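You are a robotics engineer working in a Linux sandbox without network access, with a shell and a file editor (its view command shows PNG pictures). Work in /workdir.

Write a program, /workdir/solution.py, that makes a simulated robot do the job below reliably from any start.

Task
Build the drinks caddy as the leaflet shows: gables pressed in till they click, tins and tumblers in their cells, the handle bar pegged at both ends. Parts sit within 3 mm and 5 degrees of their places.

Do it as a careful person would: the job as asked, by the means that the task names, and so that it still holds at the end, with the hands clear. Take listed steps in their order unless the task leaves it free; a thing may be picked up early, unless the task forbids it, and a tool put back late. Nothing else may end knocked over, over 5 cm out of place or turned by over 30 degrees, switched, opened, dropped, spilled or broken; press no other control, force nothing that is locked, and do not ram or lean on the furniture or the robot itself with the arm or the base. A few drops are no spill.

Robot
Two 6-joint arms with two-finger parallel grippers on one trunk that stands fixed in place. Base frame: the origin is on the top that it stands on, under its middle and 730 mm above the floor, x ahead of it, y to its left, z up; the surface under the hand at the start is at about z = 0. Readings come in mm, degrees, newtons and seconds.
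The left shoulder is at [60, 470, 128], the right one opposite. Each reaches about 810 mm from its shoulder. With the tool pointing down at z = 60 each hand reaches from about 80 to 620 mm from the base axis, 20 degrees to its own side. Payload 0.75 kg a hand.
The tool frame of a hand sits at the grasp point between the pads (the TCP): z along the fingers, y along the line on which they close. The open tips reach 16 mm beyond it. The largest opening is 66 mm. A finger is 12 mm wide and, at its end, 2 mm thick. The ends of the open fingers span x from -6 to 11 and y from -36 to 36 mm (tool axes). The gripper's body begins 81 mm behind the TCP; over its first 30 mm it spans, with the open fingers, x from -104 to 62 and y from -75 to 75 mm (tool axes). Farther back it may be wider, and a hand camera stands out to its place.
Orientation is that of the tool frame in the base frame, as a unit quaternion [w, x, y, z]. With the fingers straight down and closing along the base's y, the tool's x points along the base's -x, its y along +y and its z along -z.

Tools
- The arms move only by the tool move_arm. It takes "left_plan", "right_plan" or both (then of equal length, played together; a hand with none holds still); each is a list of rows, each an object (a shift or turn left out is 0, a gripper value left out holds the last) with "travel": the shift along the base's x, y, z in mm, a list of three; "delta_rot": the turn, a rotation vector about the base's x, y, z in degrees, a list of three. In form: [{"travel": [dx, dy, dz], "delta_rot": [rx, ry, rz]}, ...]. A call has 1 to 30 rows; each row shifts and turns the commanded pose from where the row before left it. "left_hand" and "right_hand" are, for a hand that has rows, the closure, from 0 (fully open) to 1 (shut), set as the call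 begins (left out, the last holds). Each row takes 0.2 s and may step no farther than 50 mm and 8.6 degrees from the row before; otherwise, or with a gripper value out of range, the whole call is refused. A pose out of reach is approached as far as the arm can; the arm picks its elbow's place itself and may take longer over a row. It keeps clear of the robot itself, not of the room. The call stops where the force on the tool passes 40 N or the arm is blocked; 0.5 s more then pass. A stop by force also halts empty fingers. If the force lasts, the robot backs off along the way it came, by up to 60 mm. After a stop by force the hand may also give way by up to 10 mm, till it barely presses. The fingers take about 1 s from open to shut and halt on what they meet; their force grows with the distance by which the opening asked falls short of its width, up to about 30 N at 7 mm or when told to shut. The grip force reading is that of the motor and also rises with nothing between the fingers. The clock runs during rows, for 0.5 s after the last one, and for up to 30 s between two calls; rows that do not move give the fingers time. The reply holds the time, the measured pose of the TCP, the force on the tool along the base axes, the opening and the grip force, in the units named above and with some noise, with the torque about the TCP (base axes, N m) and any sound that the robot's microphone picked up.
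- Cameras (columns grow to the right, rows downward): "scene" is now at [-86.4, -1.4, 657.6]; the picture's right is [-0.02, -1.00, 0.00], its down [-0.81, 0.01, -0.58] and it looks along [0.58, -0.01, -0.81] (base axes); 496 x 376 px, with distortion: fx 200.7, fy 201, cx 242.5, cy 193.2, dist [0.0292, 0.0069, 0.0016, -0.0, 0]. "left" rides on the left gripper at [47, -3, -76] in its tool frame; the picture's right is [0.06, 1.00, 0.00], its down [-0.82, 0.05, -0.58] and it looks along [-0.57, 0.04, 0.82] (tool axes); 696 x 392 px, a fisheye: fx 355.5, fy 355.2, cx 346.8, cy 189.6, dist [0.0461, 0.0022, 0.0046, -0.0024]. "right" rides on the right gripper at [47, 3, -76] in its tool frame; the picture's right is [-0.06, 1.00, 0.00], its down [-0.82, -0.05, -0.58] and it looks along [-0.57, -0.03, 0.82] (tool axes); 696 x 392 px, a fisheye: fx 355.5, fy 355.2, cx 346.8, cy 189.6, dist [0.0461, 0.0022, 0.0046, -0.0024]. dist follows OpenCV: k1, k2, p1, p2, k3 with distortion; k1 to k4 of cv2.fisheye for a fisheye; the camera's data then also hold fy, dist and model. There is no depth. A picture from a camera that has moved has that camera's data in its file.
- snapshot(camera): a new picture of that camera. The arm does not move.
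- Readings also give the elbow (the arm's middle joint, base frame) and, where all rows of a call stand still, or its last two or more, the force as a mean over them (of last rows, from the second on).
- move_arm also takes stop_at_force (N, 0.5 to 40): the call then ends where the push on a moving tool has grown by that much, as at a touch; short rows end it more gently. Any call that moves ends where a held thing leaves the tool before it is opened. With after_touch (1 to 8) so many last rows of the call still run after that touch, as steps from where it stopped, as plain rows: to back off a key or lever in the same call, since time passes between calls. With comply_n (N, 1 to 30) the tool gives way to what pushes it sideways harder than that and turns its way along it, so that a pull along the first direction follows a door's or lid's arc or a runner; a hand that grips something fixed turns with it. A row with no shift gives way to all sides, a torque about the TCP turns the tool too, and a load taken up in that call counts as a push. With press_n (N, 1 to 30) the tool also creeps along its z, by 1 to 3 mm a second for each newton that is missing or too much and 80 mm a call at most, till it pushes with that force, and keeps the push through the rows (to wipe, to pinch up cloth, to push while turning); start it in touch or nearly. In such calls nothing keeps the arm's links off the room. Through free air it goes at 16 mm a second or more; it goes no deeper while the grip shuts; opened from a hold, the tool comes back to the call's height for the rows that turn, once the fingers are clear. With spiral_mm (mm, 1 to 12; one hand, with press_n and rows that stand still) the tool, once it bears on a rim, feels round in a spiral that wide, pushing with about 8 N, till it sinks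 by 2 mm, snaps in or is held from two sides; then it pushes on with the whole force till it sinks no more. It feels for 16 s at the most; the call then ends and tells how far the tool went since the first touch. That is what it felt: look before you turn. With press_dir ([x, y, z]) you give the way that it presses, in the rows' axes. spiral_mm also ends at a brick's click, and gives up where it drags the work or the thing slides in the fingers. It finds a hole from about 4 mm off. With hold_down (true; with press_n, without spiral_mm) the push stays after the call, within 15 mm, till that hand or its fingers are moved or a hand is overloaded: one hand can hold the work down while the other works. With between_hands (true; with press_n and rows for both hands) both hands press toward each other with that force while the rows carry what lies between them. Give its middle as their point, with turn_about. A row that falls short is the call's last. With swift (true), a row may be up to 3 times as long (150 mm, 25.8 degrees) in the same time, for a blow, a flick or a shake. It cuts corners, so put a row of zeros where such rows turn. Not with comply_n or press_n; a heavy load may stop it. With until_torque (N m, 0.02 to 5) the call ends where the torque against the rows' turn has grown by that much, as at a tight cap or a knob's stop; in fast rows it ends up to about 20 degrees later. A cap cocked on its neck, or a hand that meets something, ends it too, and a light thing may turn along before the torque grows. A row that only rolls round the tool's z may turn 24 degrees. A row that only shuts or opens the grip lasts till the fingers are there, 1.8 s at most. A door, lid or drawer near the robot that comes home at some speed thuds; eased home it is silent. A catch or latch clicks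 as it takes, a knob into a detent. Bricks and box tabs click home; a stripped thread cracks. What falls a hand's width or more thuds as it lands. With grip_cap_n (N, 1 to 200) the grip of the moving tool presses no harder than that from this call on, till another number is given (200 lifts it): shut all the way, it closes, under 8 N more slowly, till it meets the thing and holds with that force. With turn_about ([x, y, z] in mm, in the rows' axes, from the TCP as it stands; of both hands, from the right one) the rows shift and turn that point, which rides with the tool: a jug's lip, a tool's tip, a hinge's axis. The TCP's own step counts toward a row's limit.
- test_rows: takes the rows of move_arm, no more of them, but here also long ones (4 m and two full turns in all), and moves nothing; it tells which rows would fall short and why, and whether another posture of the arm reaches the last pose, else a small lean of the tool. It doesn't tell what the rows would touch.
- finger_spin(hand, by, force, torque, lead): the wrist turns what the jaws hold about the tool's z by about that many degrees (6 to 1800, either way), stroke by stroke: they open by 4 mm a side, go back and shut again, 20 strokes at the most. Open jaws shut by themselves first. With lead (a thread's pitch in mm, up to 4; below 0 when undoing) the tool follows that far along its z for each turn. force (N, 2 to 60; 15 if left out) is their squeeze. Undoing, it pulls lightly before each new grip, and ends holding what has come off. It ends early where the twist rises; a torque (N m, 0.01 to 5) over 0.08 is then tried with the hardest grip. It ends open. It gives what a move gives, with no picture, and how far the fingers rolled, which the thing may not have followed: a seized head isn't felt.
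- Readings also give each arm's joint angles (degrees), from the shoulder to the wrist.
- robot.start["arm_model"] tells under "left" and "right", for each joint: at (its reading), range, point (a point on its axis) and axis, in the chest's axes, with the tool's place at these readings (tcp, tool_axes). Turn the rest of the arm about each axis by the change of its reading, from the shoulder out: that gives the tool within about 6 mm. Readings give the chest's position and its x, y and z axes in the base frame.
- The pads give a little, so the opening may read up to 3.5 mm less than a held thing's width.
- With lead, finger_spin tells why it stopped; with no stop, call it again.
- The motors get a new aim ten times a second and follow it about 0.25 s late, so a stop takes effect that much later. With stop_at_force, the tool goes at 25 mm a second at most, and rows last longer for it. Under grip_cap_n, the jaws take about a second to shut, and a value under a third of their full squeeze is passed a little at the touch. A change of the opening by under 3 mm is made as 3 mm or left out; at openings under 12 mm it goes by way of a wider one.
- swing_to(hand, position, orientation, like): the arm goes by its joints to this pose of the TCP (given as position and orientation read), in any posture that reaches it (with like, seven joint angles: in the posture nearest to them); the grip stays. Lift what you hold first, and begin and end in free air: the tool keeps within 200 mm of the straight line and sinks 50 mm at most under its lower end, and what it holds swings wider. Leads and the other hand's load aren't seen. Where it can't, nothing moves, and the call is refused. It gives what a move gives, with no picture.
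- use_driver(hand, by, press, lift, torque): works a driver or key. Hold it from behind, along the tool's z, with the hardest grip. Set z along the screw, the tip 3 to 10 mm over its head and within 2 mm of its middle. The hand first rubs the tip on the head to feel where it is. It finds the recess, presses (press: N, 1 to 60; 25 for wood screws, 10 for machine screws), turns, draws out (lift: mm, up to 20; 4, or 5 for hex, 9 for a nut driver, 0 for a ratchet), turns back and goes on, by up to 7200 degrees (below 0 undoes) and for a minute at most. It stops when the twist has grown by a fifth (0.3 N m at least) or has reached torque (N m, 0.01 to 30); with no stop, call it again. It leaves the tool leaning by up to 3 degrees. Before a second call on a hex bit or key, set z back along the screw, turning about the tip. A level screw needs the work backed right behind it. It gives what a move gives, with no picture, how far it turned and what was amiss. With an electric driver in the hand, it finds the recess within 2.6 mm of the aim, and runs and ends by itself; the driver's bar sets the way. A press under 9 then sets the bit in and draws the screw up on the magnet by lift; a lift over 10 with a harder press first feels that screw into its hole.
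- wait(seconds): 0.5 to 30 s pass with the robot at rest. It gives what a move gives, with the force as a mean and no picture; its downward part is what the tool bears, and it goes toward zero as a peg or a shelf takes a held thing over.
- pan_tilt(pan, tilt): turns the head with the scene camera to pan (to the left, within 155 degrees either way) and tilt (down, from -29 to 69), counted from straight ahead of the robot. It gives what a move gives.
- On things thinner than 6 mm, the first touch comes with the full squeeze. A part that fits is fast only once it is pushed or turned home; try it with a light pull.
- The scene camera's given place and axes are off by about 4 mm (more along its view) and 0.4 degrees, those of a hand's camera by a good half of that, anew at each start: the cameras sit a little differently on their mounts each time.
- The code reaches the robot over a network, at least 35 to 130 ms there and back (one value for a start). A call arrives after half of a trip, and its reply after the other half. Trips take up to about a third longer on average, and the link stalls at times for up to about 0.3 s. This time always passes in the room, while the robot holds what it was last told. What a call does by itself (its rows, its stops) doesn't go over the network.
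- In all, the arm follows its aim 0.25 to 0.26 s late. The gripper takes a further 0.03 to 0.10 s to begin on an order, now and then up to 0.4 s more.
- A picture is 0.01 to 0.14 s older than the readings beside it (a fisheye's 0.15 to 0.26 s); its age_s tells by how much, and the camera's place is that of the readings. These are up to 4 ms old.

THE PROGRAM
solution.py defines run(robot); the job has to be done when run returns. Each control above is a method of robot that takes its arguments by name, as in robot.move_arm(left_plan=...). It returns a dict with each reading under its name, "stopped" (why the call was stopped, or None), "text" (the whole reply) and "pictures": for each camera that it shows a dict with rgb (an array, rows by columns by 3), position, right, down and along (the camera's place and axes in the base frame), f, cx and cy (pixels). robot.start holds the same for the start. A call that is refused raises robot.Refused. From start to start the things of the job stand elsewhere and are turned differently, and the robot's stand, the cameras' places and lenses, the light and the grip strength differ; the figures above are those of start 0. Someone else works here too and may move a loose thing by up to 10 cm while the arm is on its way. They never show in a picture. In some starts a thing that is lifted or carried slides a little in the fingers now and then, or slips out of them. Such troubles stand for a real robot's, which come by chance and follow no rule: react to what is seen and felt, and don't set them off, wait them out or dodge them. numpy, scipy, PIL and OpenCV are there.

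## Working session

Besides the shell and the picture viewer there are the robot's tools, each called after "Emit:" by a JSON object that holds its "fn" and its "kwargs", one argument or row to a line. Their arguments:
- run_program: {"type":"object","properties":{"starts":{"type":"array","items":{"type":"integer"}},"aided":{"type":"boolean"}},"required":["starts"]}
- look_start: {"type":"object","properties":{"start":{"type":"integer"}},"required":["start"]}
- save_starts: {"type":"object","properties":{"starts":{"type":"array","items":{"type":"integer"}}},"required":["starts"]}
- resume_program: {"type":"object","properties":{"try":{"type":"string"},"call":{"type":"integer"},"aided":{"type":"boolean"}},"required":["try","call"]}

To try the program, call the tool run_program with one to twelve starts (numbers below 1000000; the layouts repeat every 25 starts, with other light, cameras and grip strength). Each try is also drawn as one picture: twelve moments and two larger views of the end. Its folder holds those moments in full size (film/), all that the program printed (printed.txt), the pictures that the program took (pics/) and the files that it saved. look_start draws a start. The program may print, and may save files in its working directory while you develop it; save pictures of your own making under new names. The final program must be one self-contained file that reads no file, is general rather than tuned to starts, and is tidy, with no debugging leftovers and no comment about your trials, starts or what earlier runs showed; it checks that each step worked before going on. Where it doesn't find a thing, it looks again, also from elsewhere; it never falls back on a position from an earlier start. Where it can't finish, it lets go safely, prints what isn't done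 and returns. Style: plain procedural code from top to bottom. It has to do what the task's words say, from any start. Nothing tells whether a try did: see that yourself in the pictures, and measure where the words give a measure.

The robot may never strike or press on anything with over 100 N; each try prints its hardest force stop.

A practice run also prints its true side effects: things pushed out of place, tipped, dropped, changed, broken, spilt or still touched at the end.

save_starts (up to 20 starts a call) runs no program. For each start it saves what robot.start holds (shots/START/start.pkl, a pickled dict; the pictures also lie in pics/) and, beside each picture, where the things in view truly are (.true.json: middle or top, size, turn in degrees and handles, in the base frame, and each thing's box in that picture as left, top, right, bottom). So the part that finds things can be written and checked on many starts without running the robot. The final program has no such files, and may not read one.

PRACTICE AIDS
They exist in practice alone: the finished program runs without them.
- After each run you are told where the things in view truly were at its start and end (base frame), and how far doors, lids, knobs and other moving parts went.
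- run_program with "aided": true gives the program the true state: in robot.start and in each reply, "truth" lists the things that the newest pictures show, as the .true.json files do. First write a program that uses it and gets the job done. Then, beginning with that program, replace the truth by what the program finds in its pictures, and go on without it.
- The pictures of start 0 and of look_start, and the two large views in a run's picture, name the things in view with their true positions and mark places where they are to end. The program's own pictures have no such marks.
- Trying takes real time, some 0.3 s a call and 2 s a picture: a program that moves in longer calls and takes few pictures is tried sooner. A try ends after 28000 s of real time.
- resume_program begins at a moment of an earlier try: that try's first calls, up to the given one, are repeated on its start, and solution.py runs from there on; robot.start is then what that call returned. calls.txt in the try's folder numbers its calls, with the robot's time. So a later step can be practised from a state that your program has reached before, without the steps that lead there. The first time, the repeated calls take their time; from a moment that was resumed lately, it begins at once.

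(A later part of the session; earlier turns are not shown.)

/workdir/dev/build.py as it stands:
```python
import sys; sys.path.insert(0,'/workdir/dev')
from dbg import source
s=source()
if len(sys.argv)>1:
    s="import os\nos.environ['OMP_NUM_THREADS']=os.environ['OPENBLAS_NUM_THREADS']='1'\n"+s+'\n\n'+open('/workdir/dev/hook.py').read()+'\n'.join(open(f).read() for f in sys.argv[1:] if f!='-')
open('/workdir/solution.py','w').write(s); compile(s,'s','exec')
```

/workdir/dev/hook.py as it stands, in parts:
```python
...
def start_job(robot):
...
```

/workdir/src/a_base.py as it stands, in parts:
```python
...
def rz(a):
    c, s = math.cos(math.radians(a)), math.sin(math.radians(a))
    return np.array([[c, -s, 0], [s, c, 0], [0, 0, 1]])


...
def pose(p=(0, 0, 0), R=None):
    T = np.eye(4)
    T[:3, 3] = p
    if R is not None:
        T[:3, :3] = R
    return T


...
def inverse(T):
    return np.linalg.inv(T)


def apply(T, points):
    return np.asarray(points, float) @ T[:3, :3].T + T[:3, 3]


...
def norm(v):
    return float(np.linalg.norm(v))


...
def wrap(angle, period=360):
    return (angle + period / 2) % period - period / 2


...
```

```bash
cd /workdir && cat src/g_planning.py
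```

```text
# ---------------------------------------------------------------- choosing holds
#
# A grip is the tool's pose in a part's frame. Of each kind's sets of grips, the first is the one with
# which it is set in; the others serve to pick it up where it lies awkwardly, and to hand it over.

PAD = np.array([2.5, 0.0, 10.0])
TILTS = (0, 15, -15, 30, -30, 45, -45)
ALL_ROUND = range(-150, 181, 30)
ACROSS_Z = (rx(90), rx(90) @ rz(180))
ACROSS_X = (rx(90) @ rz(90), rx(90) @ rz(-90))


def grip_set(width, opening, spots, tilts, frames=(np.eye(3),)):
    """Grips that close along a frame's y and lean about it, with the middle of the pads on one of the spots."""
    choices = list(itertools.product(np.array(spots, float), tilts, frames))
    return Record(width=width, opening=opening,
                  grips=np.array([pose(spot, frame @ ry(tilt) @ DOWN) @ pose(-PAD) for spot, tilt, frame in choices]),
                  costs=np.array([0.3 * min(60, abs(tilt - tilts[0])) + 0.4 * norm(np.abs(spot) - np.abs(spots[0]))
                                  for spot, tilt, _ in choices]))


def handling(way, gates, slack, hover, step, *sets, skew=0, retreat=45):
    """The way out of a kind's seat; how far out it passes narrow openings, and how far off it may be there;
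    how far before the first it is measured; the turns that leave it the same; its sets of grips;
    the turn with which it is brought there; and how far the fingers draw back from it."""
    return Record(way=np.array(way, float), gates=gates, slack=slack, hover=hover, sets=sets, round=step < 180,
                  turns=np.array([pose(R=rz(angle)) for angle in range(0, 360, step)]), retreat=retreat,
                  arrival=pose((gates[0] + hover) * np.array(way), rz(skew)))


def face_spots(xs, zs):
    return [(side * x, 0, z) for z in zs for x in xs for side in ((1, -1) if x else (1,))]


def board_handling(gate, slack, hover, spots, edge_spots, skew=0):
    return handling(UP, [gate], slack, hover, 180, grip_set(6, 24, spots, TILTS),
                    grip_set(50, 64, [(x, -5, 25) for x in edge_spots], (0, 20, -20), ACROSS_Z),
                    grip_set(6, 24, face_spots((14, 50), (17, 33)), ALL_ROUND), skew=skew)


def can_handling(height):
    return handling(UP, [50], 2.5, 45, 15, grip_set(53, 66, face_spots([0], (height - 16, height - 9)), TILTS + (60, -60)),
                    grip_set(50, 66, face_spots([0], (18, 44, 70)), ALL_ROUND))


HANDLING = {
    "divider": board_handling(11, 1.0, 20, face_spots((14, 30, 45), (22, 33)), (13, -13)),
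    "gable": handling(UP, [11], 1.0, 20, 180, grip_set(6, 24, face_spots([0], [90]), TILTS),
                      grip_set(42, 60, [(0, -5, 128)], (0, 20, -20), ACROSS_X),
                      grip_set(6, 24, face_spots((0, 20), (20, 60, 100)) + face_spots([52], [25]), ALL_ROUND), retreat=75),
    "middle rail": board_handling(25, 1.5, 45, face_spots((0, 12, 52), [33]), (0, 55, -55), skew=33),
    "side rail": board_handling(25, 1.5, 45, face_spots((0, 12, 55), [33]), (0, 60, -60)),
    "orange tin": can_handling(88), "lemon tin": can_handling(88), "berry tin": can_handling(88),
    "tumbler": can_handling(84),
    "bar": handling([-1, 0, 0], [228, 30], 1.6, 20, 180, grip_set(16, 36, [(-115, 0, 3)], (-35, -25, -45)),
                    grip_set(16, 36, face_spots((0, 60), [2]), TILTS), grip_set(16, 36, [(0, -2, 0)], TILTS, ACROSS_Z)),
    "peg": handling(UP, [26], 0.9, 20, 15, grip_set(16, 28, face_spots([0], (17, 20, 13)), TILTS + (60, -60, 90, -90)),
                    grip_set(52, 64, [(0, -2, 0), (0, -3.5, 0), (2.5, -2, 0), (-2.5, -2, 0)], TILTS[:5], ACROSS_Z),
                    grip_set(6, 16, face_spots([0], [-13]), ALL_ROUND)),
}
SEATS = {
    "divider": [pose([x, 0, 0], rz(90)) for x in (-33, 33)],
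    "gable": [pose([x, 0, 0], rz(90)) for x in (-99, 99)],
    "middle rail": [pose()],
    "side rail": [pose([0, y, 0]) for y in (-66, 66)],
    "orange tin": [pose([-66, 33, 0])], "lemon tin": [pose([0, 33, 0])], "berry tin": [pose([66, 33, 0])],
    "tumbler": [pose([x, -33, 0]) for x in (-66, 0, 66)],
    "bar": [pose([0, 0, HOLE_HEIGHT])],
    "peg": [pose([x, 0, HOLE_HEIGHT + 8]) for x in (-HOLE_SPOT, HOLE_SPOT)],
}
CANS = ("orange tin", "lemon tin", "berry tin", "tumbler")
LEAST_ROOM, DEEPEST_GRAZE = 1.0, 1.5
HANDOVER_COST = 40.0
PALM_CORNERS = np.array([[0, -77, -70], [0, 77, -70], [64, 0, -80], [-106, 0, -82], [-106, 0, -138], [0, 0, -200], [0, 0, 0]])


def pick_poses(part, grips):
    """For each grip and turn: the tool's poses before the grasp, at it, and after the lift."""
    T = part.T @ HANDLING[part.kind].turns @ grips[:, None]
    return np.stack([T @ pose(-50 * UP), T, pose(45 * UP) @ T], 2)


def place_poses(kind, seat, grips):
    """For each grip and turn: the tool's poses from before the entry to the seat, and after letting go."""
    rules = HANDLING[kind]
    shorts = np.linspace(rules.gates[0] + rules.hover, 0, 2 + rules.gates[0] // 70)
    poses = [seat @ rules.turns @ T @ grips[:, None] for T in [rules.arrival] + [pose(short * rules.way) for short in shorts]]
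    return np.stack(poses + [poses[-1] @ pose(-rules.retreat * UP)], 2)


def reach_costs(job, arm, poses):
    """The postures for rows of poses, and for each row a cost that grows near the joints' limits.

    It is infinite where the arm cannot get there, or would plainly meet the room or the head's post."""
    paths = postures(arm, poses)
    spare = spare_of(paths).min(-1)
    swing, raised = np.radians(paths[..., 0]), np.radians(paths[..., 1])
    bend = SHOULDER[arm.hand][:2] + ELBOW[2] * np.sin(raised)[..., None] * np.stack([np.cos(swing), np.sin(swing)], -1)
    palm = poses[..., None, :3, 3] + PALM_CORNERS @ np.swapaxes(poses[..., :3, :3], -1, -2)
    free = (bend @ WALL_WAYS.T < job.walls - BEND_RADIUS - 4).all(-1)
    free &= (((palm[..., 0] > 60) | (np.abs(palm[..., 1]) > 60)) & (above_ground(job, palm) > 5)).all(-1)
    smooth = np.abs(np.diff(paths, axis=-2)).max((-1, -2), initial=0) < 45
    return paths, np.where((spare > 3) & smooth & free.all(-1), 150 / np.maximum(spare - 1, 1), np.inf)


def best_row(job, arm, poses, points, bodies, more=0):
    """The cost and the number of the row of poses that is easiest to reach and leaves most room."""
    paths, costs = reach_costs(job, arm, poses)
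    costs, best = costs + more, (np.inf, 0)
    for row in np.argsort(costs):
        if costs[row] >= best[0]:
            break
        room = clearance(job, arm, paths[row], points, bodies, 10)
        if room > -DEEPEST_GRAZE:
            best = min(best, (costs[row] + 60 / max(room, LEAST_ROOM) - 6 + 30 * max(0, LEAST_ROOM - room), row))
    return best


def fits_round(part, grip, opening):
    return depth_in(part.shape, apply(grip, hand_points(opening))).min() > LEAST_ROOM


def pick_choice(job, arm, part, hold, number, ignored=()):
    """How an arm would pick a part up with one of a set's grips, and at what cost."""
    grip, cost, row = hold.grips[number], np.inf, 0
    if fits_round(part, grip, hold.opening):
        cost, row = best_row(job, arm, pick_poses(part, grip[None])[0], hand_points(hold.opening),
                             fixed_obstacles(job, [part, *ignored]))
    cost += 25 * sum(plan.part is part and plan.arm is arm and (plan.grip == grip).all() for plan in job.failed_picks)
    return Record(cost=cost + hold.costs[number], part=part, arm=arm, hold=hold, grip=grip, turn=HANDLING[part.kind].turns[row])


def place_choice(job, arm, part, seat, grip):
    """What it costs to set a part in with a grip, and how it is best turned in its seat."""
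    rules, seat, bodies = HANDLING[part.kind], job.floor.T @ seat, fixed_obstacles(job, [part])
    poses, hole = place_poses(part.kind, seat, grip[None])[0], seat[:3, 3] + UP
    to_camera = unit((poses[:, -2] @ arm.camera)[:, :3, 3] - hole)
    blind = part.kind == "peg" and (cast(bodies, hole, to_camera)[0] < 80) | (to_camera[:, 2] > 0.91)
    cost, row = best_row(job, arm, poses, hand_points(rules.sets[0].width + 4), bodies, 15 * blind)
    return Record(cost=cost, turn=rules.turns[row])


def cheapest(bounds, evaluate):
    """The cheapest of some choices, from lower bounds of their costs and a function for the whole; None if none will do."""
    best = Record(cost=np.inf)
    for bound, *choice in sorted(bounds, key=lambda item: item[0]):
        if bound >= best.cost:
            break
        best = min(best, evaluate(*choice), key=lambda found: found.cost)
    return best if best.cost < np.inf else None


def with_cost(choice, more):
    return Record(**dict(vars(choice), cost=choice.cost + more))


def plan_direct(job, part, seat):
    """The best way for one arm to pick a part up and set it into a seat."""
    hold = HANDLING[part.kind].sets[0]
    picks, places = pick_poses(part, hold.grips), place_poses(part.kind, job.floor.T @ seat, hold.grips)

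    def evaluate(arm, number):
        pick = pick_choice(job, arm, part, hold, number)
        return with_cost(pick, place_choice(job, arm, part, seat, pick.grip).cost if pick.cost < np.inf else 0)

    return cheapest([(cost, arm, number) for arm in job.arms.values() for number, cost in enumerate(
        hold.costs + reach_costs(job, arm, picks)[1].min(1) + reach_costs(job, arm, places)[1].min(1))], evaluate)


def placing_costs(job, arm, part, seat):
    """For each set of grips: what it costs an arm to set a part into a seat with each of them."""
    first, *others = HANDLING[part.kind].sets
    return [np.array([place_choice(job, arm, part, seat, grip).cost for grip in first.grips])] + [
        hold.costs + np.inf for hold in others]


def room_beside(giver, points, grips):
    """How far points on a hand that takes a part over with some grips stay from the hand that holds it and lets go."""
    bodies = gripper_bodies(giver.grip, giver.hold.width)
    bodies += [body for back in (0, 15, 30) for body in gripper_bodies(giver.grip @ pose(-back * UP), giver.hold.width + 6)[:2]]
    points = (points @ np.swapaxes(grips[..., :3, :3], -1, -2) + grips[..., None, :3, 3]).reshape(-1, 3)
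    depths = np.min([depth_in(body.shape, apply(inverse(body.T), points)) for body in bodies], axis=0)
    return depths.reshape(grips.shape[:-2] + (-1,)).min(-1)


@functools.cache
def offering_poses(hand):
    """Random poses of the tool, well above the table, that an arm reaches with ease."""
    random = np.random.default_rng(4)
    T = np.tile(np.eye(4), (40000, 1, 1))
    T[:, :3, :3] = Rotation.from_quat(random.normal(size=(len(T), 4))).as_matrix()
    T[:, :3, 3] = random.uniform([200, -200, 130], [500, 260, 330], (len(T), 3))
    return T[(spare_of(solve_joints(hand, T)) > 8) & (T[:, 2, 2] < 0.3)]


def plan_meeting(job, part, giver, taker):
    """The pose of a part at which two arms are at ease and clear of all things while it changes hands, and its cost."""
    T = offering_poses(giver.arm.hand) @ inverse(giver.grip)
    T = T[spare_of(postures(taker.arm, T @ taker.turn @ taker.grip)) > 5]
    (giving, costs), (taking, more) = (reach_costs(job, arm, np.stack([T @ grip, T @ grip @ pose(-back * UP)], 1))
                                       for arm, grip, back in ((giver.arm, giver.grip, 90), (taker.arm, taker.turn @ taker.grip, 50)))
    over_caddy = (np.abs((inverse(job.floor.T) @ T)[:, :2, 3]) < [140, 105]).all(1)
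    costs = costs + more + 0.05 * T[:, 2, 3] + 8 * over_caddy + 0.02 * np.abs(giving[:, 0] - giver.arm.q).max(1) - 20
    bodies, held = fixed_obstacles(job, [part]), hand_points(giver.hold.width, part, giver.grip)

    def evaluate(row):
        room = clearance(job, giver.arm, giving[row], held, bodies, 24)
        if room > 8:
            links = arm_bodies(giver.arm, giving[row, 0])[3:]
            room = min(room, clearance(job, taker.arm, taking[row], hand_points(FULL_OPENING), bodies + links, 24))
        return Record(cost=costs[row] + 480 / min(room, 24) - 20 if room > 8 else np.inf, T=T[row])

    rows = np.argsort(costs)
    return cheapest([(costs[row], row) for row in np.r_[rows[:30], rows[30:400:4]]], evaluate)


def takeovers(job, part, giver):
    """The holds with which the other arm may be able to take a part over, with the least that they cost."""
    rules, arm = HANDLING[part.kind], job.arms[OTHER[giver.arm.hand]]
    turns = rules.turns[::1 + rules.round]
    for family, hold in enumerate(rules.sets):
        grips = turns @ hold.grips[:, None]
        costs = giver.cost + HANDOVER_COST + hold.costs[:, None] + 8 * (1 + grips[..., :3, 2] @ giver.grip[:3, 2])
        shut = hand_points(hold.width)
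        points = np.vstack([hand_points(hold.opening)[::11], shut[shut[:, 2] > 5]])
        for number, row in np.argwhere(room_beside(giver, points, grips) > 2.5):
            yield Record(cost=costs[number, row], arm=arm, hold=hold, family=family, number=number,
                         grip=hold.grips[number], turn=turns[row], giver=giver)


def check_takeover(job, part, taker):
    """A hold that is taken over, with its whole cost and the meeting for it."""
    grip, points = taker.turn @ taker.grip, hand_points(taker.hold.opening)
    points = np.vstack([points, points - 20 * UP, points - 40 * UP, hand_points(taker.hold.width)])
    room = min(12, room_beside(taker.giver, points, grip)) if fits_round(part, grip, taker.hold.opening) else 0
    taker.meeting = plan_meeting(job, part, taker.giver, taker) if room > 2.5 else None
    return with_cost(taker, 60 / room - 5 + taker.meeting.cost if taker.meeting else np.inf)


def first_holds(job, part):
    """The holds with which a part may be picked up, with the least that they cost."""
    for arm, (family, hold) in itertools.product(job.arms.values(), enumerate(HANDLING[part.kind].sets)):
        for number, cost in enumerate(hold.costs + reach_costs(job, arm, pick_poses(part, hold.grips))[1].min(1)):
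            yield Record(cost=cost, arm=arm, hold=hold, family=family, number=number, giver=None)


def plan_holds(job, part, seat, present=None):
    """A cheap chain of holds that leads a part to a seat, from where it lies or from the present hold; None if there is none.

    Each hold waits with a guess at the whole cost, and is checked only when it is the most promising."""
    placing = {hand: placing_costs(job, arm, part, seat) for hand, arm in job.arms.items()}
    best = {hand: (HANDLING[part.kind].sets[0].costs + placing[hand][0]).min() for hand in HANDS}
    passing = {hand: min(1.4 * HANDOVER_COST + best[OTHER[hand]], 2.8 * HANDOVER_COST + best[hand]) for hand in HANDS}
    queue, reached, order, checks = [], set(), itertools.count(), 0

    def push(stage, step, more):
        if step.cost + more < np.inf:
            heapq.heappush(queue, (step.cost + more, next(order), stage, step))

    def push_guesses(steps):
        for step in steps:
            step.place = placing[step.arm.hand][step.family][step.number]
            push("guessed", step, 12 + min(step.place, passing[step.arm.hand]))

    if present:
        push("checked", present, 0)
    else:
        push_guesses(first_holds(job, part))
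    while queue and checks < 1500:
        _, _, stage, step = heapq.heappop(queue)
        key = step.arm.hand, step.family, step.number
        if stage == "placed":
            chain = [with_cost(step, step.place)]
            while chain[0].giver:
                chain.insert(0, chain[0].giver)
            return chain
        if key in reached:
            continue
        if stage == "guessed":
            checks += 1
            vars(step).update(vars(check_takeover(job, part, step) if step.giver else
                                   pick_choice(job, step.arm, part, step.hold, step.number)))
            push("checked", step, min(step.place, passing[step.arm.hand]))
        else:
            reached.add(key)
            push("placed", step, step.place)
            push_guesses(takeovers(job, part, step))
    return None


def plan_transfer(job, part, seat):
    """The best arm, grip and turn for picking up a part that is to go into a seat; None if there is none."""
    plan = plan_direct(job, part, seat)
    if plan is None or plan.cost > HANDOVER_COST + 30:
        chain = plan_holds(job, part, seat)
        plan = with_cost(chain[0], chain[-1].cost - chain[0].cost) if chain else plan
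    if plan:
        plan.seat = seat
    return plan


# ---------------------------------------------------------------- choosing where the caddy stands

OUTLINE = SHAPES["floor"].marks[SHAPES["floor"].marks[:, 2] < -11.9][::3]
FINE = 4.0


def flat_poses(spots):
    """Poses of the caddy from rows of x, y and heading."""
    T = np.tile(pose(12 * UP), spots.shape[:-1] + (1, 1))
    T[..., :2, 3] = spots[..., :2]
    T[..., :3, :3] = Rotation.from_rotvec(spots.reshape(-1, 3)[:, 2:] * UP, degrees=True).as_matrix().reshape(T[..., :3, :3].shape)
    return T


def free_table(job, but):
    """For each spot of the table: how far it is to the nearest thing, but for some."""
    taken = cv2.resize(np.uint8(job.heights > 0), None, fx=CELL / FINE, fy=CELL / FINE, interpolation=cv2.INTER_NEAREST)
    outlines = [apply(body.T, body.shape.corners) for body in fixed_obstacles(job, but)]
    for corners in outlines + [round_piece((100, 0)) + shoulder for shoulder in SHOULDER.values()]:
        cv2.fillConvexPoly(taken, cv2.convexHull(np.int32(((corners[:, :2] - CORNER) / FINE).round()[:, ::-1])), 1)
    spots = np.moveaxis(np.indices(taken.shape), 0, -1) * FINE + CORNER
    taken |= (spots[..., 0] < 0) | (spots @ WALL_WAYS.T > job.walls).any(-1)
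    return np.float32(ndimage.distance_transform_edt(1 - taken) * FINE)


def room_on_table(free, spots):
    T = flat_poses(spots)
    points = T[..., None, :2, 3] + OUTLINE[:, :2] @ np.swapaxes(T[..., :2, :2], -1, -2)
    return sample(free, (points.reshape(-1, len(OUTLINE), 2) - CORNER)[..., ::-1] / FINE).min(1).reshape(spots.shape[:-1])


def stand_picks(job, part):
    """For each arm: the cost of picking a part up with each of its first grips, once the parts before it are gone."""
    kinds, hold = list(SEATS), HANDLING[part.kind].sets[0]
    gone = [body for body in job.bodies if body.kind in kinds[:kinds.index(part.kind) + 1] or body is job.floor]
    return [np.array([pick_choice(job, arm, part, hold, number, gone).cost for number in range(len(hold.grips))])
            for arm in job.arms.values()]


def stand_places(job, kind, seat, stands):
    """For each arm, pose of the caddy and first grip: roughly what it costs to set a part into a seat."""
    rules, kinds = HANDLING[kind], list(SEATS)
    rows = place_poses(kind, seat, rules.sets[0].grips)[:, ::1 + 2 * rules.round]
    built = [new_body(other, T) for other in kinds[:kinds.index(kind) + 1] for T in SEATS[other] if norm(gap(T, seat)[:3]) > 1]
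    points = hand_points(rules.sets[0].width + 4)
    costs = np.full((2, len(stands), len(rows)), np.inf)
    for number, row in itertools.product(range(len(rows)), range(rows.shape[1])):
        balls = np.vstack([apply(T, points) for T in rows[number, row]])
        if room_for(NOWHERE, balls, np.zeros(len(balls)), built, 2 * LEAST_ROOM) > LEAST_ROOM:
            for arm, arm_costs in zip(job.arms.values(), costs):
                found = reach_costs(job, arm, stands[:, None] @ rows[number, row, :-1])[1]
                arm_costs[:, number] = np.minimum(arm_costs[:, number], found)
    return costs


def parts_of(job, *kinds):
    return [body for body in job.bodies if body.kind in kinds]


def open_seats(job, kind):
    return [seat for seat in job.seats[kind]
            if not any(body.done and body.kind == kind and norm(gap(body.seat, seat)[:3]) < 20 for body in job.bodies)]


def next_kind(job):
    return next((kind for kind in SEATS if open_seats(job, kind)), None)


def loose_parts(job, kind):
    return [body for body in placed_bodies(job) if body.kind == kind and not body.done]


def work_costs(job, kind, stands):
    """For each pose of the caddy: how hard it would be to put in the loose parts of a kind."""
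    parts, seats, hold = loose_parts(job, kind), open_seats(job, kind), HANDLING[kind].sets[0]
    if not seats:
        return np.zeros(len(stands))
    places = [stand_places(job, kind, seat, stands) for seat in seats]
    costs = np.array([[np.minimum(HANDOVER_COST + 25 + (place + hold.costs).min((0, 2)), 250) for place in places]] * len(seats))
    for i, part in enumerate(parts):
        picks = np.array(stand_picks(job, part))
        costs[i] = np.minimum(costs[i], [(place + picks[:, None]).min((0, 2)) for place in places])
    return np.min([sum(costs[i, j] ** 2 for i, j in enumerate(order)) for order in itertools.permutations(range(len(seats)))], axis=0)


def next_transfer(job, kind):
    """The plan for the part of a kind that is best put in next; None if there is none."""
    parts, seats = loose_parts(job, kind), open_seats(job, kind)
    for part in parts:
        if (seat := entered_seat(job, part)) is not None and (plan := plan_transfer(job, part, seat)):
            return plan
    plans = [[plan_transfer(job, part, seat) for seat in seats] for part in parts]
    orders = [[plans[i][j] for i, j in enumerate(order)] for order in itertools.permutations(range(len(seats)), len(parts))]
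    best = min(orders, key=lambda order: sum(plan.cost if plan else 200 for plan in order), default=[])
    if kind == "peg" and len(seats) > 1:
        outer = np.sign(parts_of(job, "bar")[0].seat[0, 3])
        best = [plan for row in ([best] + plans) for plan in row if plan and plan.seat[0, 3] * outer >= 0][:1]
    return min(filter(None, best), key=lambda plan: plan.cost, default=None)


def spot_of(T):
    return np.r_[T[:2, 3], heading(T[:3, 0])]


def drag_route(free, start, goal, spots):
    """The places on the roomiest way, with one bend, along which the caddy can slide to a goal; None if there is none."""
    bends = np.vstack([(start + goal) / 2, spots[np.random.default_rng(3).permutation(len(spots))[:300]]])
    bends[:, 2] = bends[0, 2] + wrap(bends[:, 2] - bends[0, 2], 180)
    shares = np.linspace(0, 1, 9)[1:, None]
    ways = np.concatenate([start + (bends[:, None] - start) * shares, bends[:, None] + (goal - bends[:, None]) * shares], 1)
    room = room_on_table(free, ways).min(1)
    length = (np.linalg.norm((bends - start) * [1, 1, 2], axis=1) + np.linalg.norm((goal - bends) * [1, 1, 2], axis=1))
    best = np.argmax(np.minimum(room, 20) - length / 25 - 100 * (room < min(10, room_on_table(free, start[None])[0] - 1)))
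    return ways[best] if room[best] >= min(10, room_on_table(free, start[None])[0] - 1) else None


def better_stands(job):
    """Ways to slide the caddy to where the rest of the job is clearly easier, best first."""
    free, here = free_table(job, group_of(job, job.floor)), spot_of(job.floor.T)
    spots = np.array(list(itertools.product(range(190, 360, 20), range(-60, 260, 20), range(-90, 90, 10))), float)
    spots = np.vstack([here, spots[room_on_table(free, spots) > 16]])
    spots[:, 2] = here[2] + wrap(spots[:, 2] - here[2], 180)
    halves = (0,) if any(body.done and body.kind in CANS for body in job.bodies) else (0, 180)
    costs = np.min([sum(work_costs(job, kind, flat_poses(spots + [0, 0, half])) for kind in CANS) for half in halves], axis=0)
    costs += sum(work_costs(job, kind, flat_poses(spots)) for kind in SEATS if kind not in CANS)
    costs[1:] += 500 * len(group_of(job, job.floor)[1:]) + 3 * np.linalg.norm((spots[1:] - here) * [1, 1, 2], axis=1)
    for number in np.argsort(costs)[:40]:
        if number == 0:
            return
        way = drag_route(free, here, spots[number], spots)
        if way is not None:
            yield way


def drag_rows(job, arm, way, hold):
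    """Joint angles, a row apart, that slide the caddy along a way, with the tool at that pose in the caddy's frame."""
    stops = [job.floor.T] + [shifted(T, (job.floor.T[2, 3] - T[2, 3] - 2) * UP) for T in flat_poses(way[[7, 15]])]
    return [q for A, B in zip(stops, stops[1:]) for q in line(arm, A @ hold, B @ hold, 8)]


def plan_sweep(job, peg):
    """An arm, and its poses in the rack's frame, to push a peg out of the trough beside the pegs' block.

    None if the peg does not lie in there, or cannot be pushed out."""
    rack, rows, more = job.racks[1], [], []
    if rack.T is None or peg.T is None:
        return None
    corners, free = apply(inverse(rack.T) @ peg.T, peg.shape.corners), free_table(job, [rack, peg])
    if (np.abs(corners.mean(0) - [0, 23, 16]) > [95, 16, 10]).any():
        return None
    for way, tilt, flip in itertools.product((1, -1), (0, 15, -15, 30, -30), (0, 180)):
        stops = np.linspace((way * corners[:, 0]).min() - 22, 92, 5)
        row = [pose([way * x, 23, 22], rx(8) @ ry(tilt) @ rz(flip) @ DOWN) @ pose(-PAD) for x in stops]
        rows.append([pose(50 * UP) @ row[0], *row, pose(50 * UP) @ row[-1]])
        landing = apply(rack.T, [[way * x, 23, 0] for x in (110, 135, 160)])[:, :2]
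        room = sample(free, (landing - CORNER)[:, ::-1] / FINE).min()
        more.append(0.3 * abs(tilt) - 0.1 * stops[0] + 2 * max(0, 60 - room) if room > 15 else np.inf)

    def evaluate(arm):
        cost, row = best_row(job, arm, rack.T @ np.array(rows), hand_points(0), fixed_obstacles(job, [peg]), np.array(more))
        return Record(cost=cost, arm=arm, poses=rows[row])

    return cheapest([(-np.inf, arm) for arm in job.arms.values()], evaluate)


def plan_drag(job):
    """A way to a better place for the caddy, and a grip on one of its boards that leads it there; None if there is none."""
    group, picks = group_of(job, job.floor), None
    bodies, points = fixed_obstacles(job, group + [arm.holds for arm in job.arms.values()]), hand_points(6)
    for way in better_stands(job):
        picks = picks or sorted((pick_choice(job, arm, board, HANDLING[board.kind].sets[0], number)
                                 for board in group if board.kind in ("divider", "gable")
                                 for arm in job.arms.values() if not arm.holds
                                 for number in range(len(HANDLING[board.kind].sets[0].grips))),
                                key=lambda pick: pick.cost + 0.4 * norm((pick.part.seat @ pick.turn @ pick.grip)[:3, 3]))
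        for pick in [pick for pick in picks if pick.cost < 2 * HANDOVER_COST][:40]:
            with contextlib.suppress(NoWay):
                path = drag_rows(job, pick.arm, way, pick.part.seat @ pick.turn @ pick.grip)
                if spare_of(np.array(path)).min() > 4 and clearance(job, pick.arm, path[::2], points, bodies) > 5:
                    return Record(**vars(pick), way=way)
    return None
```

```bash
cd /workdir && ./tl 046_start143 "==== middle rail" 12 75 | cut -c1-200; cat dev/hook.py | sed -n 1,142p | cut -c1-260
```

```text
[263 619] at 13 [-0.1 -0.2 13 0.1 -0 0.1] [0.8 -0.7 3.6]
[264 621] at 5 [-0.6 -0.4 5.1 0 0.2 -0.1] [1.6 -2.1 3.8]
[265 622] at -1.5 [-0.9 -0.4 0.8 0.1 0.3 -0.4] [0.4 -0.7 6.9]
[266 625] bear [-0 -0 -5] [-2 -0.3 0.6 0.1 0.6 -0.5] [0.7 -1.9 11.8]
[267 628] bear [-0 -0 -10] [-1.9 -0.7 0.6 -0 0.8 -0.7] [2.2 -4.7 16.7]
[268 630] KEY heard snap
[268 630] bear [-0 -0 -15] [-1.4 -1 -0.8 0 0.6 -0.5] [2.2 -3.2 22.1]
[269 633] bear [0 0 0] [-1.4 -0.9 -0.8 0 0.7 -0.5] [1 -0.3 3.9]
[271 637] let go 4.9 -> 17.9
[272 637] fit 70 confirm all:77 err 1.4 firm 0.65
[272 637] after [203 -16 48]
[272 637] ==== middle rail
[272 637] plan (right, 34) 0.1s
[275 646] fit 71 confirm ra:42 mi:87 si:71 si:72 all:67 err 2.1 firm 0.57
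[277 649] fit 72 confirm ra:33 mi:90 si:80 si:72 all:66 err 1.4 firm 0.40
[277 649] grasp middle rail right 6 [298.9 -305 8.7] lean 0 tool [0.05 -0.26 -0.97]
[282 658] got [0.3 0 -0.2 0 -0.3 0 ] 5.1
[288 680] fit 73 check_caddy all:74 err 0.5 firm 0.55
[291 687] fit 74 confirm all:84 err 1.0 firm 0.79
[291 687] fit 75 check_swing mi:77 all:77 err 0.3 firm 0.77
[294 690] fit 76 measure_hold mi:80 all:78 err 1.5 firm 0.64
[294 690] held moved [3.8 -0 -2.5 -0.2 -0.2 0.1] floor [0.5 0.4 -0.2] 
[295 694] at 66 [-1.4 0.1 65.3 0.1 0.1 0.5] [-0.7 -8.9 -1.1]
[296 696] at 33 [0.5 1.6 34.7 0.2 0 0.2] [1 2 4.2]
[298 696] fit 77 measure_hold mi:73 all:80 err 1.2 firm 0.52
[298 696] held moved [0.5 0.1 -0.2 0 0.2 -0.1] floor [-0.2 -0 -0.1] 
[299 698] at 29.5 [0.7 -0.1 29.2 0.2 -0 0 ] [-0.5 0.5 3.2]
[300 699] at 27 [0.6 0 27.6 0.3 -0 -0.4] [1.4 1.8 3.7]
[301 701] at 19 [0.6 -0.4 18.5 0.1 -0.1 -0.2] [-0.1 2 3.7]
[302 704] at -1.5 [0.9 -0 0.4 -0.2 -0.2 -0.2] [-0.7 -0.5 12.1]
[304 704] fit 78 measure_hold mi:72 all:82 err 1.5 firm 0.43
[304 704] held moved [0.1 -0 0 -0 0.2 0 ] floor [0.3 0.5 0.3] 
[306 708] let go 5.1 -> 18.1
[307 708] fit 79 confirm all:83 err 1.1 firm 0.74
[307 708] after [203 -16 48]
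[307 708] ==== side rail
[307 708] plan (right, 14) 0.1s
[309 713] fit 80 confirm ra:39 si:83 si:74 all:62 err 2.7 firm 0.51
[311 716] fit 81 confirm ra:41 si:85 si:87 all:66 err 2.4 firm 0.49
[311 716] grasp side rail right 6 [209.5 -317.6 10 ] lean 0 tool [0.01 0 -1 ]
[316 724] got [0.6 -0 -0.3 -0 -0 0 ] 5.1
[320 737] fit 82 check_caddy all:75 err 0.4 firm 0.57
[323 742] fit 83 confirm all:78 err 1.1 firm 0.71
[323 742] fit 84 check_swing si:88 all:88 err 1.4 firm 0.89
[326 745] fit 85 measure_hold si:81 all:78 err 1.2 firm 0.71
[326 745] held moved [1.2 0 4.6 0.6 -0.4 0.1] floor [0.5 0.8 0.5] 
[327 747] at 66 [-1.2 0.9 65.6 -0 0.1 0 ] [-3.3 -6.8 1.1]
[328 749] at 33 [-0 -0.1 32.4 -0.1 0 -0.1] [0.8 0.7 3.2]
[330 749] fit 86 measure_hold si:78 all:80 err 0.9 firm 0.64
[330 749] held moved [0.5 0 0.5 -0 0.3 0 ] floor [0.3 0 0.1] 
[331 751] at 29.5 [-0.6 -0.3 29.7 -0.1 -0.1 -0 ] [-2 -3.5 0.6]
[332 752] at 27 [0 0.1 26.3 -0.1 0.1 -0 ] [-2.3 -3.1 2.1]
[333 754] at 19 [-0.6 -0.3 20.1 -0.1 0.2 -0 ] [-1 0.2 6.7]
[334 756] at -1.5 [1.9 0.8 14.1 0.4 -1.1 -0 ] [-4 -4.7 26.9]
[336 756] fit 87 measure_hold si:79 all:80 err 1.6 firm 0.54
[336 756] held moved [0.9 -0.2 -0.8 0.5 2.4 -0.4] floor [1 2.3 0.2] 
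[337 758] at 5 [0.6 -0.2 14.2 0 -0.9 0.2] [-8.4 -15 11.5]
[338 760] at -1.5 [0.8 -0.2 14.1 0.2 -1.2 0.3] [-6 -10.9 22.1]
[339 763] bear [-0 -0 -5] [0.8 -0.2 14 0.3 -1.2 0.4] [-1.2 -1.6 14.7]
[340 766] bear [-0 -0 -10] [0.9 -0.2 13.9 0.3 -1.3 0.4] [-0.4 2 20.6]
[341 768] bear [0 0 0] [0.9 -0.3 14 0.5 -1.3 0.6] [-0.1 1.3 9.6]
[343 768] fit 88 measure_hold si:75 all:80 err 1.6 firm 0.51
[343 768] held moved [0.7 0.1 -0.4 -0 2.4 0.4] floor [1 1.8 0 ] 
[344 771] at 5 [1 -0.1 14 0.2 -1 0.4] [-7.3 -14.5 11 ]
[345 773] at -1.5 [1.4 0.1 14 0.4 -1.3 0.3] [-0.6 -2.6 26 ]
[346 776] bear [-0 -0 -5] [1.5 -0 13.9 0.5 -1.5 0.2] [2.6 5.1 19.1]
[347 778] bear [-0 -0 -10] [1.5 0 13.8 0.5 -1.5 0.2] [2.3 4.9 19.9]
[348 781] bear [-0 -0 -15] [1.4 0 13.8 0.6 -1.5 0.2] [-0.1 -0.9 22.1]
[349 784] bear [-0 -0 -20] [1.5 0.2 13.7 0.6 -1.6 0.3] [1.8 4.8 31 ]
[350 786] bear [0 0 0] [1.6 -0.2 13.5 0.6 -1.6 0.3] [0.9 2.8 9.4]
[352 786] fit 89 measure_hold si:77 all:80 err 1.5 firm 0.47
[352 786] held moved [0.8 -0 -0.7 -0 2.2 -0.2] floor [0.8 1.5 -0 ] 
[353 789] at 5 [0.4 -0.2 14 0.3 -0.8 0.1] [-7.6 -13.5 8.9]
[354 791] at -1.5 [0.6 -0.1 13.9 0.3 -1.1 0.3] [-3.6 -6.8 23 ]
[355 793] bear [-0 -0 -5] [0.7 -0.2 13.9 0.3 -1.3 0.2] [2.8 5.9 17.3]
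import sys; sys.path.insert(0,'/workdir/dev')
import dbg,time,traceback,pickle
cv2.setNumThreads(1)
DBG=Record(n=0,job=None,t=0)
def P(*a):
    with open('log.txt','a') as f: print('[%d %.0f]'%(DBG.job.robot.n,DBG.t),*a,file=f)
def show(view,res,scale=2,gain=1.15):
    im=cv2.resize((view.rgb*gain).clip(0,255).astype(np.uint8),None,fx=scale,fy=scale,interpolation=cv2.INTER_CUBIC)
    for m in res.marks:
        if m.view is view:
            for u,h in zip(project(view,m.points),m.hits):
                cv2.circle(im,tuple(int(c) for c in np.round(((u+.5)*scale-.5)*16)),14,(0,255,255) if h else (255,0,255),-1,cv2.LINE_AA,4)
    return im[::-1,::-1].copy() if view.fisheye else im
def logged(f):
    def g(views,bodies,scene,freedoms,*a,**k):
        DBG.depth+=1
        try: r=f(views,bodies,scene,freedoms,*a,**k)
        finally: DBG.depth-=1
        fr=sys._getframe(1); who=fr.f_code.co_name
        if who=='refine': who=fr.f_back.f_code.co_name
        if DBG.depth or who in('find_standing','find_in_views'): return r
        DBG.n+=1; os.makedirs('fits',exist_ok=True)
        for i,v in enumerate(views): cv2.imwrite('fits/%03d_%d_%s.jpg'%(DBG.n,i,who),show(v,r)[...,::-1],[cv2.IMWRITE_JPEG_QUALITY,80])
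        for i,v in enumerate(views):
            u=project(v,apply(bodies[-1].T,bodies[-1].shape.marks).mean(0)); np.save('fits/%03d_%d_%s.npy'%(DBG.n,i,who),2*(np.array(v.rgb.shape[1::-1])-u if v.fisheye else u))
        P('fit',DBG.n,who,' '.join('%s:%d'%(b.kind[:2],100*support(r,b)) for b in (bodies if len(bodies)<4 else [b for b in bodies if not getattr(b,'done',0) and b.kind!='floor']))+' all:%d'%(100*support(r,*bodies)),'err %.1f'%np.abs(r.errors).max(),'firm %.2f
        return r
    return g
DBG.depth=0; fit=logged(fit); fit_widely=logged(fit_widely)
_fiv=find_in_views
def find_in_views(job,part,views,spot):
    r=_fiv(job,part,views,spot); P('patch',spot.round(),part.kind,r and (part.T[:3,3].round(),part.T[:3,2].round(2)))
    if r: T=part.T; refine(job,part,views,0.5); part.T=T
    else:
        DBG.n+=1
        for i,v in enumerate(views): cv2.imwrite('fits/%03d_%d_miss.jpg'%(DBG.n,i),show(v,Record(marks=[]))[...,::-1])
    return r
_put=put_in
def put_in(job,kind):
    P('====',kind)
    try: _put(job,kind)
    except Trouble as t:
        P('TROUBLE',kind,t,[f.name for f in traceback.extract_tb(t.__traceback__)][2:6]); checkpoint(job); raise
    P('after',spot_of(job.floor.T).round()); checkpoint(job)
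_ho=hand_over
def hand_over(job,over):
    P('handover from',over.giver.arm.hand,'to set',over.family,over.number,'cost %.0f meeting %.0f'%(over.cost,over.meeting.cost),over.meeting.T[:3,3].round()); return _ho(job,over)
_mc=move_caddy
def move_caddy(job):
    a=spot_of(job.floor.T).round(); _mc(job); P('move_caddy',a,spot_of(job.floor.T).round())
_fr=feel_round
def feel_round(job,arm):
    P('SPIRAL'); _fr(job,arm)
_nt=next_transfer
def next_transfer(job,kind):
    t=time.process_time(); p=_nt(job,kind); P('plan',p and (p.arm.hand,round(p.cost)),'%.1fs'%(time.process_time()-t)); return p
_take=take_reading
def take_reading(job,r):
    DBG.t=r['t']
    if r['stopped']: P('STOP',r['stopped'][:150])
    for k in r:
        if not (k.startswith(("left","right","chest","head pan")) or "joints allow" in k or k.startswith("stop") or k in ('t','stopped','text','pictures','truth')): P('KEY',k,r[k])
    for l in r['text'].split('\n'):
        if 'click' in l or 'thud' in l: P('TEXT',l[:200])
    return _take(job,r)
_look=look
def look(job,camera):
    v=_look(job,camera)
    job.robot.note(T=v.T,screens=[(b.kind,b.T) for b in v.screens],qs={h:a.q+a.offsets for h,a in job.arms.items()},bases={h:a.base for h,a in job.arms.items()},op={h:a.opening for h,a in job.arms.items()},gain=np.median(job.gains[camera][-9:],axis=0),bodies=[
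    return v
_new_job=new_job
def new_job(robot):
    DBG.job=_new_job(dbg.Log(robot)); return DBG.job
def checkpoint(job):
    robot=job.robot; job.robot=None
    shapes={id(s):k for k,s in SHAPES.items()}
    for b in job.bodies: b.shape=None
    keep={h:a.hold for h,a in job.arms.items()}
    for a in job.arms.values(): a.hold=[h is a.hold for h in HANDLING[a.holds.kind].sets].index(True) if a.holds else None
    fp=job.failed_picks; job.failed_picks=[]; pl=getattr(job,'plan',None); job.plan=pl and Record(part=pl.part,seat=pl.seat)
    pickle.dump(job,open('cp_%d.pkl'%(robot.n+DBG.off),'wb')); job.robot=robot; job.failed_picks=fp; job.plan=pl
    for h,a in job.arms.items(): a.hold=keep[h]
    for b in job.bodies: b.shape=SHAPES[b.kind]
    P('checkpoint',robot.n+DBG.off)
DBG.off=0
def start_job(robot):
    if robot.start['t']>0:
        f=open('/workdir/dev/resume.txt').read().strip(); DBG.off=int(f.split('cp_')[1][:-4])
        log=dbg.Log(robot); job=DBG.job=pickle.load(open(f,'rb')); job.robot=log; job.seats['peg']=SEATS['peg']; upgrade(job)
        for b in job.bodies: b.shape=SHAPES[b.kind]
        for a in job.arms.values(): a.hold=HANDLING[a.holds.kind].sets[a.hold] if a.holds else None
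        return job
    job=new_job(robot); prepare(job); P('walls',job.walls,[(b.kind[:6],None if b.T is None else b.T[:3,3].round()) for b in job.bodies if b.base is None])
    for h,a in job.arms.items(): P(h,a.offsets,gap(np.eye(4),a.mount),a.lag)
    checkpoint(job)
    return job
def rel(job,part,seat):
    T=inverse(goal(job,part,seat))@part.T; return np.r_[T[:3,3],turn_vector(T[:3,:3])].round(1)
_advance=advance
def advance(job,arm,seat,short,pace,free=False):
    r=_advance(job,arm,seat,short,pace,free); P('  at',short,rel(job,arm.holds,seat),arm.force); DBG.seat=seat; return r
_bear=bear_on
def bear_on(job,arm,q,force):
    r=_bear(job,arm,q,force); P('  bear',force,rel(job,arm.holds,DBG.seat),arm.force); return r
_mh=measure_hold
def measure_hold(job,arm,doubt):
    g=arm.grip; f=job.floor.T; r=_mh(job,arm,doubt); P('  held moved',gap(g,arm.grip).round(1),'floor',gap(f,job.floor.T).round(1)[:3],true_state(job,arm.holds)); return r
_grasp=grasp
def grasp(job,arm,part,hold,grip):
    P('grasp',part.kind,arm.hand,hold.width,(part.T[:3,3]).round(1),'lean %.0f'%lean(part.T),'tool',(part.T@grip)[:3,2]); g=_grasp(job,arm,part,hold,grip); P('  got',gap(grip,g).round(1),arm.opening); return g
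def true_state(job,part):
    th=job.robot.last.get('truth')
    if not th: return ''
    if isinstance(th,dict): th=th.get('things') or sum(th.values(),[])
    c=apply(part.T,(part.shape.low+part.shape.high)/2); t=min(th,key=lambda t:norm(c-t['centre']))
    return 'TRUE %s %s tilt %s believed %s'%(t['name'],t['centre'],t['tilt'],c.round(1))
_cs=check_seats
def check_seats(job,parts,views):
    try: _cs(job,parts,views)
    finally:
        if parts and job.floor.T is not None: P('seats',[(b.kind[:3],b.T is not None and (b.T-goal(job,b,b.seat))[:3,3].round(1).tolist()) for b in parts])

def upgrade(job):
    for k,v in dict(stand=job.floor.T,clicked=False,empty_spots=[]).items(): vars(job).setdefault(k,v)
    for b in job.bodies: vars(b).setdefault('came_from',None)

_fm=find_missing
def find_missing(job,kind):
    try: _fm(job,kind)
    except Trouble as t: P('TROUBLE',kind,t,'find'); raise
_sb=slide_bar
def slide_bar(job,arm,seat,short,distance):
    b=parts_of(job,'bar')[0]; x=b.seat[0,3]; _sb(job,arm,seat,short,distance); P('  slide bar %.1f -> %.1f'%(x,b.seat[0,3]),arm.force)
_mb=measure_bar
def measure_bar(job,views):
    b=parts_of(job,'bar')[0]; x=b.seat[0,3]; _mb(job,views); P('  bar %.1f -> %.1f'%(x,b.seat[0,3]))
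_so=sweep_out
def sweep_out(job,peg,plan):
    P('SWEEP',plan.arm.hand,round(plan.cost),plan.poses[1][:3,3].round(),plan.poses[-2][:3,3].round()); _so(job,peg,plan)
_lg=let_go
def let_go(job,arm,retreat):
    o=arm.opening; _lg(job,arm,retreat); P('  let go %.1f -> %.1f'%(o,arm.opening))
```

```bash
cd /workdir && sed -n 48,112p src/b_shapes.py; cat > dev/x_truth.py <<'E'
def run(robot):
    job=start_job(robot)
    for c in ('scene','right'):
        r=robot.snapshot(camera=c); th=r['truth']
        if isinstance(th,dict): th=th.get('things') or sum(th.values(),[])
        fl=[t for t in th if t['name']=='caddy floor'][0]; F=pose(fl['centre'],rz(fl['yaw']))
        for t in th:
            if norm(np.array(t['centre'])-fl['centre'])<160: print(t['name'],apply(inverse(F),np.array(t['centre'])).round(2),round(wrap(t['yaw']-fl['yaw'],90),2),t['tilt'],{k:v for k,v in t.items() if k not in('name','centre','yaw','tilt','box','size')})
E
python dev/build.py dev/x_truth.py; echo /workdir/runs/046_start143/cp_307.pkl > dev/resume.txt
```

```text
    shape.marks, shape.along, shape.one, shape.two = point[keep], along[keep], one[keep], two[keep]
    return shape


def notched(length, notches, from_top):
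    """A 50 mm board with half-laps."""
    root, rim, lead = (25, 50, 46) if from_top else (25, 0, 4)
    pieces = [box(-length / 2, length / 2, -3, 3, root, 50 - rim)]
    ends = [-length / 2] + [x + side * 3.3 for x in notches for side in (-1, 1)] + [length / 2]
    for a, b in zip(ends[::2], ends[1::2]):
        cut_a, cut_b = 1.7 * (a > ends[0]), 1.7 * (b < ends[-1])
        pieces.append(slab((a, root), (b, root), (a, lead), (b, lead), (a + cut_a, rim), (b - cut_b, rim)))
    return pieces


def floor_pieces():
    strips = [box(-117, 117, a, b, -12, 0) for a, b in ((-83, -45.3), (-20.7, 20.7), (45.3, 83))]
    ends = [-117] + [x + side * 3.3 for x in (-99, -33, 33, 99) for side in (-1, 1)] + [117]
    return strips + [box(a, b, y - 12.3, y + 12.3, -12, 0) for a, b in zip(ends[::2], ends[1::2]) for y in (-33, 33)]


def cheeks(length, slots):
    return [box(-length / 2, length / 2, y + side * 3.6, y + side * 8.8, 10, 30) for y in slots for side in (-1, 1)]


HOLE_SPOT, HOLE_HEIGHT = 111.0, 128.0


def bar_pieces():
    """A square bar with tapered ends, and a ring of wedges round each of its holes."""
    ways = np.array([rz(angle)[:, 0] for angle in np.linspace(0, 360, 17)])
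    rim, outline = 3.3 * ways, 8 * ways / np.abs(ways).max(1, keepdims=True)
    end = [np.vstack([box(119, 122, -8, 8, -8, 8), box(126, 126, -6, 6, -6, 6)])]
    end += [np.array([p + [HOLE_SPOT, 0, z] for p in (*rim[i:i + 2], *outline[i:i + 2]) for z in (-8, 8)]) for i in range(16)]
    return [box(-103, 103, -8, 8, -8, 8)] + [piece * [side, 1, 1] for piece in end for side in (-1, 1)]


TABS = [box(x - 12, x + 12, -3, 3, -11, 0) for x in (-33, 33)]
NECK = [slab((-40, 50), (40, 50), (-21, 119.5), (21, 119.5)),
        box(-21, -8.5, -3, 3, 119.5, 136.5), box(8.5, 21, -3, 3, 119.5, 136.5),
        slab((-21, 136.5), (21, 136.5), (-21, 139), (21, 139), (-13, 147), (13, 147))]
PLATE_SLOTS = (-67.5, -22.5, 22.5, 67.5)
RAIL_SLOTS = (0, -45, -90)
RIM_SECTION = ((25.0, 76), (25.9, 76), (25.9, 83.4), (27.2, 83.4))
TIN = [round_piece((26.5, 4), (26.5, 88)), box(-1, 1, -1, 1, 0, 4)]  # a stub stands for the unpainted foot
TUMBLER_RIM = [np.array([rz(angle + side) @ [r, 0, z] for side in (0, 15) for r, z in RIM_SECTION]) for angle in range(0, 360, 15)]
SHAPES = {
    "floor": make_shape("wood", floor_pieces()),
    "divider": make_shape("wood", notched(162, (-66, 0, 66), True) + TABS),
    "gable": make_shape("red", notched(162, (-66, 66), True) + TABS + NECK),
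    "middle rail": make_shape("wood", notched(190, (-33, 33), False)),
    "side rail": make_shape("blue", notched(230, (-99, -33, 33, 99), False)),
    "bar": make_shape("brown", bar_pieces()),
    "peg": make_shape("peg", [round_piece((8, 0), (8, 23), (7.8, 24), (7.2, 25), (6.2, 25.7), (5, 26), sides=16),
                              round_piece((1.5, -26), (2.6, -23), (3, -19), (3, 0), sides=16)], 2.0),
    "orange tin": make_shape("orange", TIN),
    "lemon tin": make_shape("yellow", TIN),
    "berry tin": make_shape("purple", TIN),
    "tumbler": make_shape("steel", [round_piece((22, 0), (25.9, 76))] + TUMBLER_RIM, 3.5),
    "plate rack": make_shape("wood", [box(-60, 60, -82.5, 82.5, 0, 10)] + cheeks(110, PLATE_SLOTS), 8.0),
    "rail rack": make_shape("wood", [box(-90, 90, -105, 65, 0, 10), box(-50, 50, 37.5, 62.5, 10, 40)]
                            + cheeks(170, RAIL_SLOTS), 8.0),
}
MOUTH = make_shape("dark steel", [round_piece((25.5, 83.5), (25.5, 84))])
LIDS = {kind: make_shape(SHAPES[kind].colour, [round_piece((26.5, 64), (26.5, 88))])
```

Emit:
{"fn": "resume_program", "kwargs": {
  "try": "046_start143",
  "call": 307,
  "aided": true
}}

```text
start 143: the program ran to its end; ended at 708 s after 2 calls; force stops 0; side effects: none; picture: runs/047_start143/film.png
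truly, at the start (base frame, mm): caddy floor middle [285.0, -4.0, 6.0], turned -105.0 degrees; divider middle [161.0, 245.0, 41.0], turned -82.0 degrees; side rail middle [212.0, -321.0, 35.0], turned -79.0 degrees; handle peg middle [361.0, -225.0, 26.0], turned -160.0 degrees; divider middle [168.0, 201.0, 41.0], turned -82.0 degrees; side rail middle [256.0, -312.0, 35.0], turned -79.0 degrees; handle peg middle [410.0, -381.0, 26.0], turned 9.0 degrees; middle rail middle [300.0, -304.0, 35.0], turned -79.0 degrees; handle bar middle [466.0, -4.0, 8.0], turned 71.0 degrees; orange powder tin middle [468.0, 270.0, 44.0], turned -121.0 degrees; steel tumbler middle [438.0, -212.0, 42.0], turned -10.0 degrees; lemon powder tin middle [382.0, 218.0, 44.0], turned -91.0 degrees; steel tumbler middle [573.0, -303.0, 42.0], turned -16.0 degrees; berry powder tin middle [318.0, 341.0, 44.0], turned 46.0 degrees; steel tumbler middle [595.0, -401.0, 42.0], turned -132.0 degrees; gable middle [148.0, 334.0, 89.0], turned -82.0 degrees
truly, at the end (base frame, mm): caddy floor middle [204.0, -18.0, 6.0], turned -131.0 degrees; divider middle [183.0, -43.0, 32.0], turned 49.0 degrees; side rail middle [212.0, -321.0, 35.0], turned -79.0 degrees; handle peg middle [361.0, -225.0, 26.0], turned -160.0 degrees; divider middle [227.0, 7.0, 32.0], turned 49.0 degrees; side rail middle [256.0, -313.0, 35.0], turned -79.0 degrees; handle peg middle [410.0, -381.0, 26.0], turned 9.0 degrees; middle rail middle [205.0, -17.0, 37.0], turned 49.0 degrees; handle bar middle [466.0, -4.0, 8.0], turned 71.0 degrees; orange powder tin middle [468.0, 270.0, 44.0], turned -121.0 degrees; steel tumbler middle [438.0, -212.0, 42.0], turned -10.0 degrees; lemon powder tin middle [382.0,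 218.0, 44.0], turned -91.0 degrees; steel tumbler middle [573.0, -303.0, 42.0], turned -16.0 degrees; berry powder tin middle [318.0, 341.0, 44.0], turned 46.0 degrees; steel tumbler middle [595.0, -401.0, 42.0], turned -132.0 degrees; gable middle [270.0, 57.0, 80.0], turned 48.0 degrees
caddy floor [0. 0. 0.] 0.0 0 {'foot_top_z': [0.0, 12.0]}
divider [32.64  0.55 26.  ] 0.0 0 {'foot_top_z': [1.0, 62.0]}
divider [-33.96   0.96  26.  ] 0.0 0 {'foot_top_z': [1.0, 62.0]}
middle rail [-1.41  0.1  31.  ] 0.0 0 {'foot_top_z': [12.0, 62.0]}
gable [-99.9    0.61  74.  ] -1.0 0 {'foot_top_z': [1.0, 159.0]}
caddy floor [0. 0. 0.] 0.0 0 {'foot_top_z': [0.0, 12.0]}
divider [32.64  0.55 26.  ] 0.0 0 {'foot_top_z': [1.0, 62.0]}
divider [-33.96   0.96  26.  ] 0.0 0 {'foot_top_z': [1.0, 62.0]}
middle rail [-1.41  0.1  31.  ] 0.0 0 {'foot_top_z': [12.0, 62.0]}
gable [-99.9    0.61  74.  ] -1.0 0 {'foot_top_z': [1.0, 159.0]}
```

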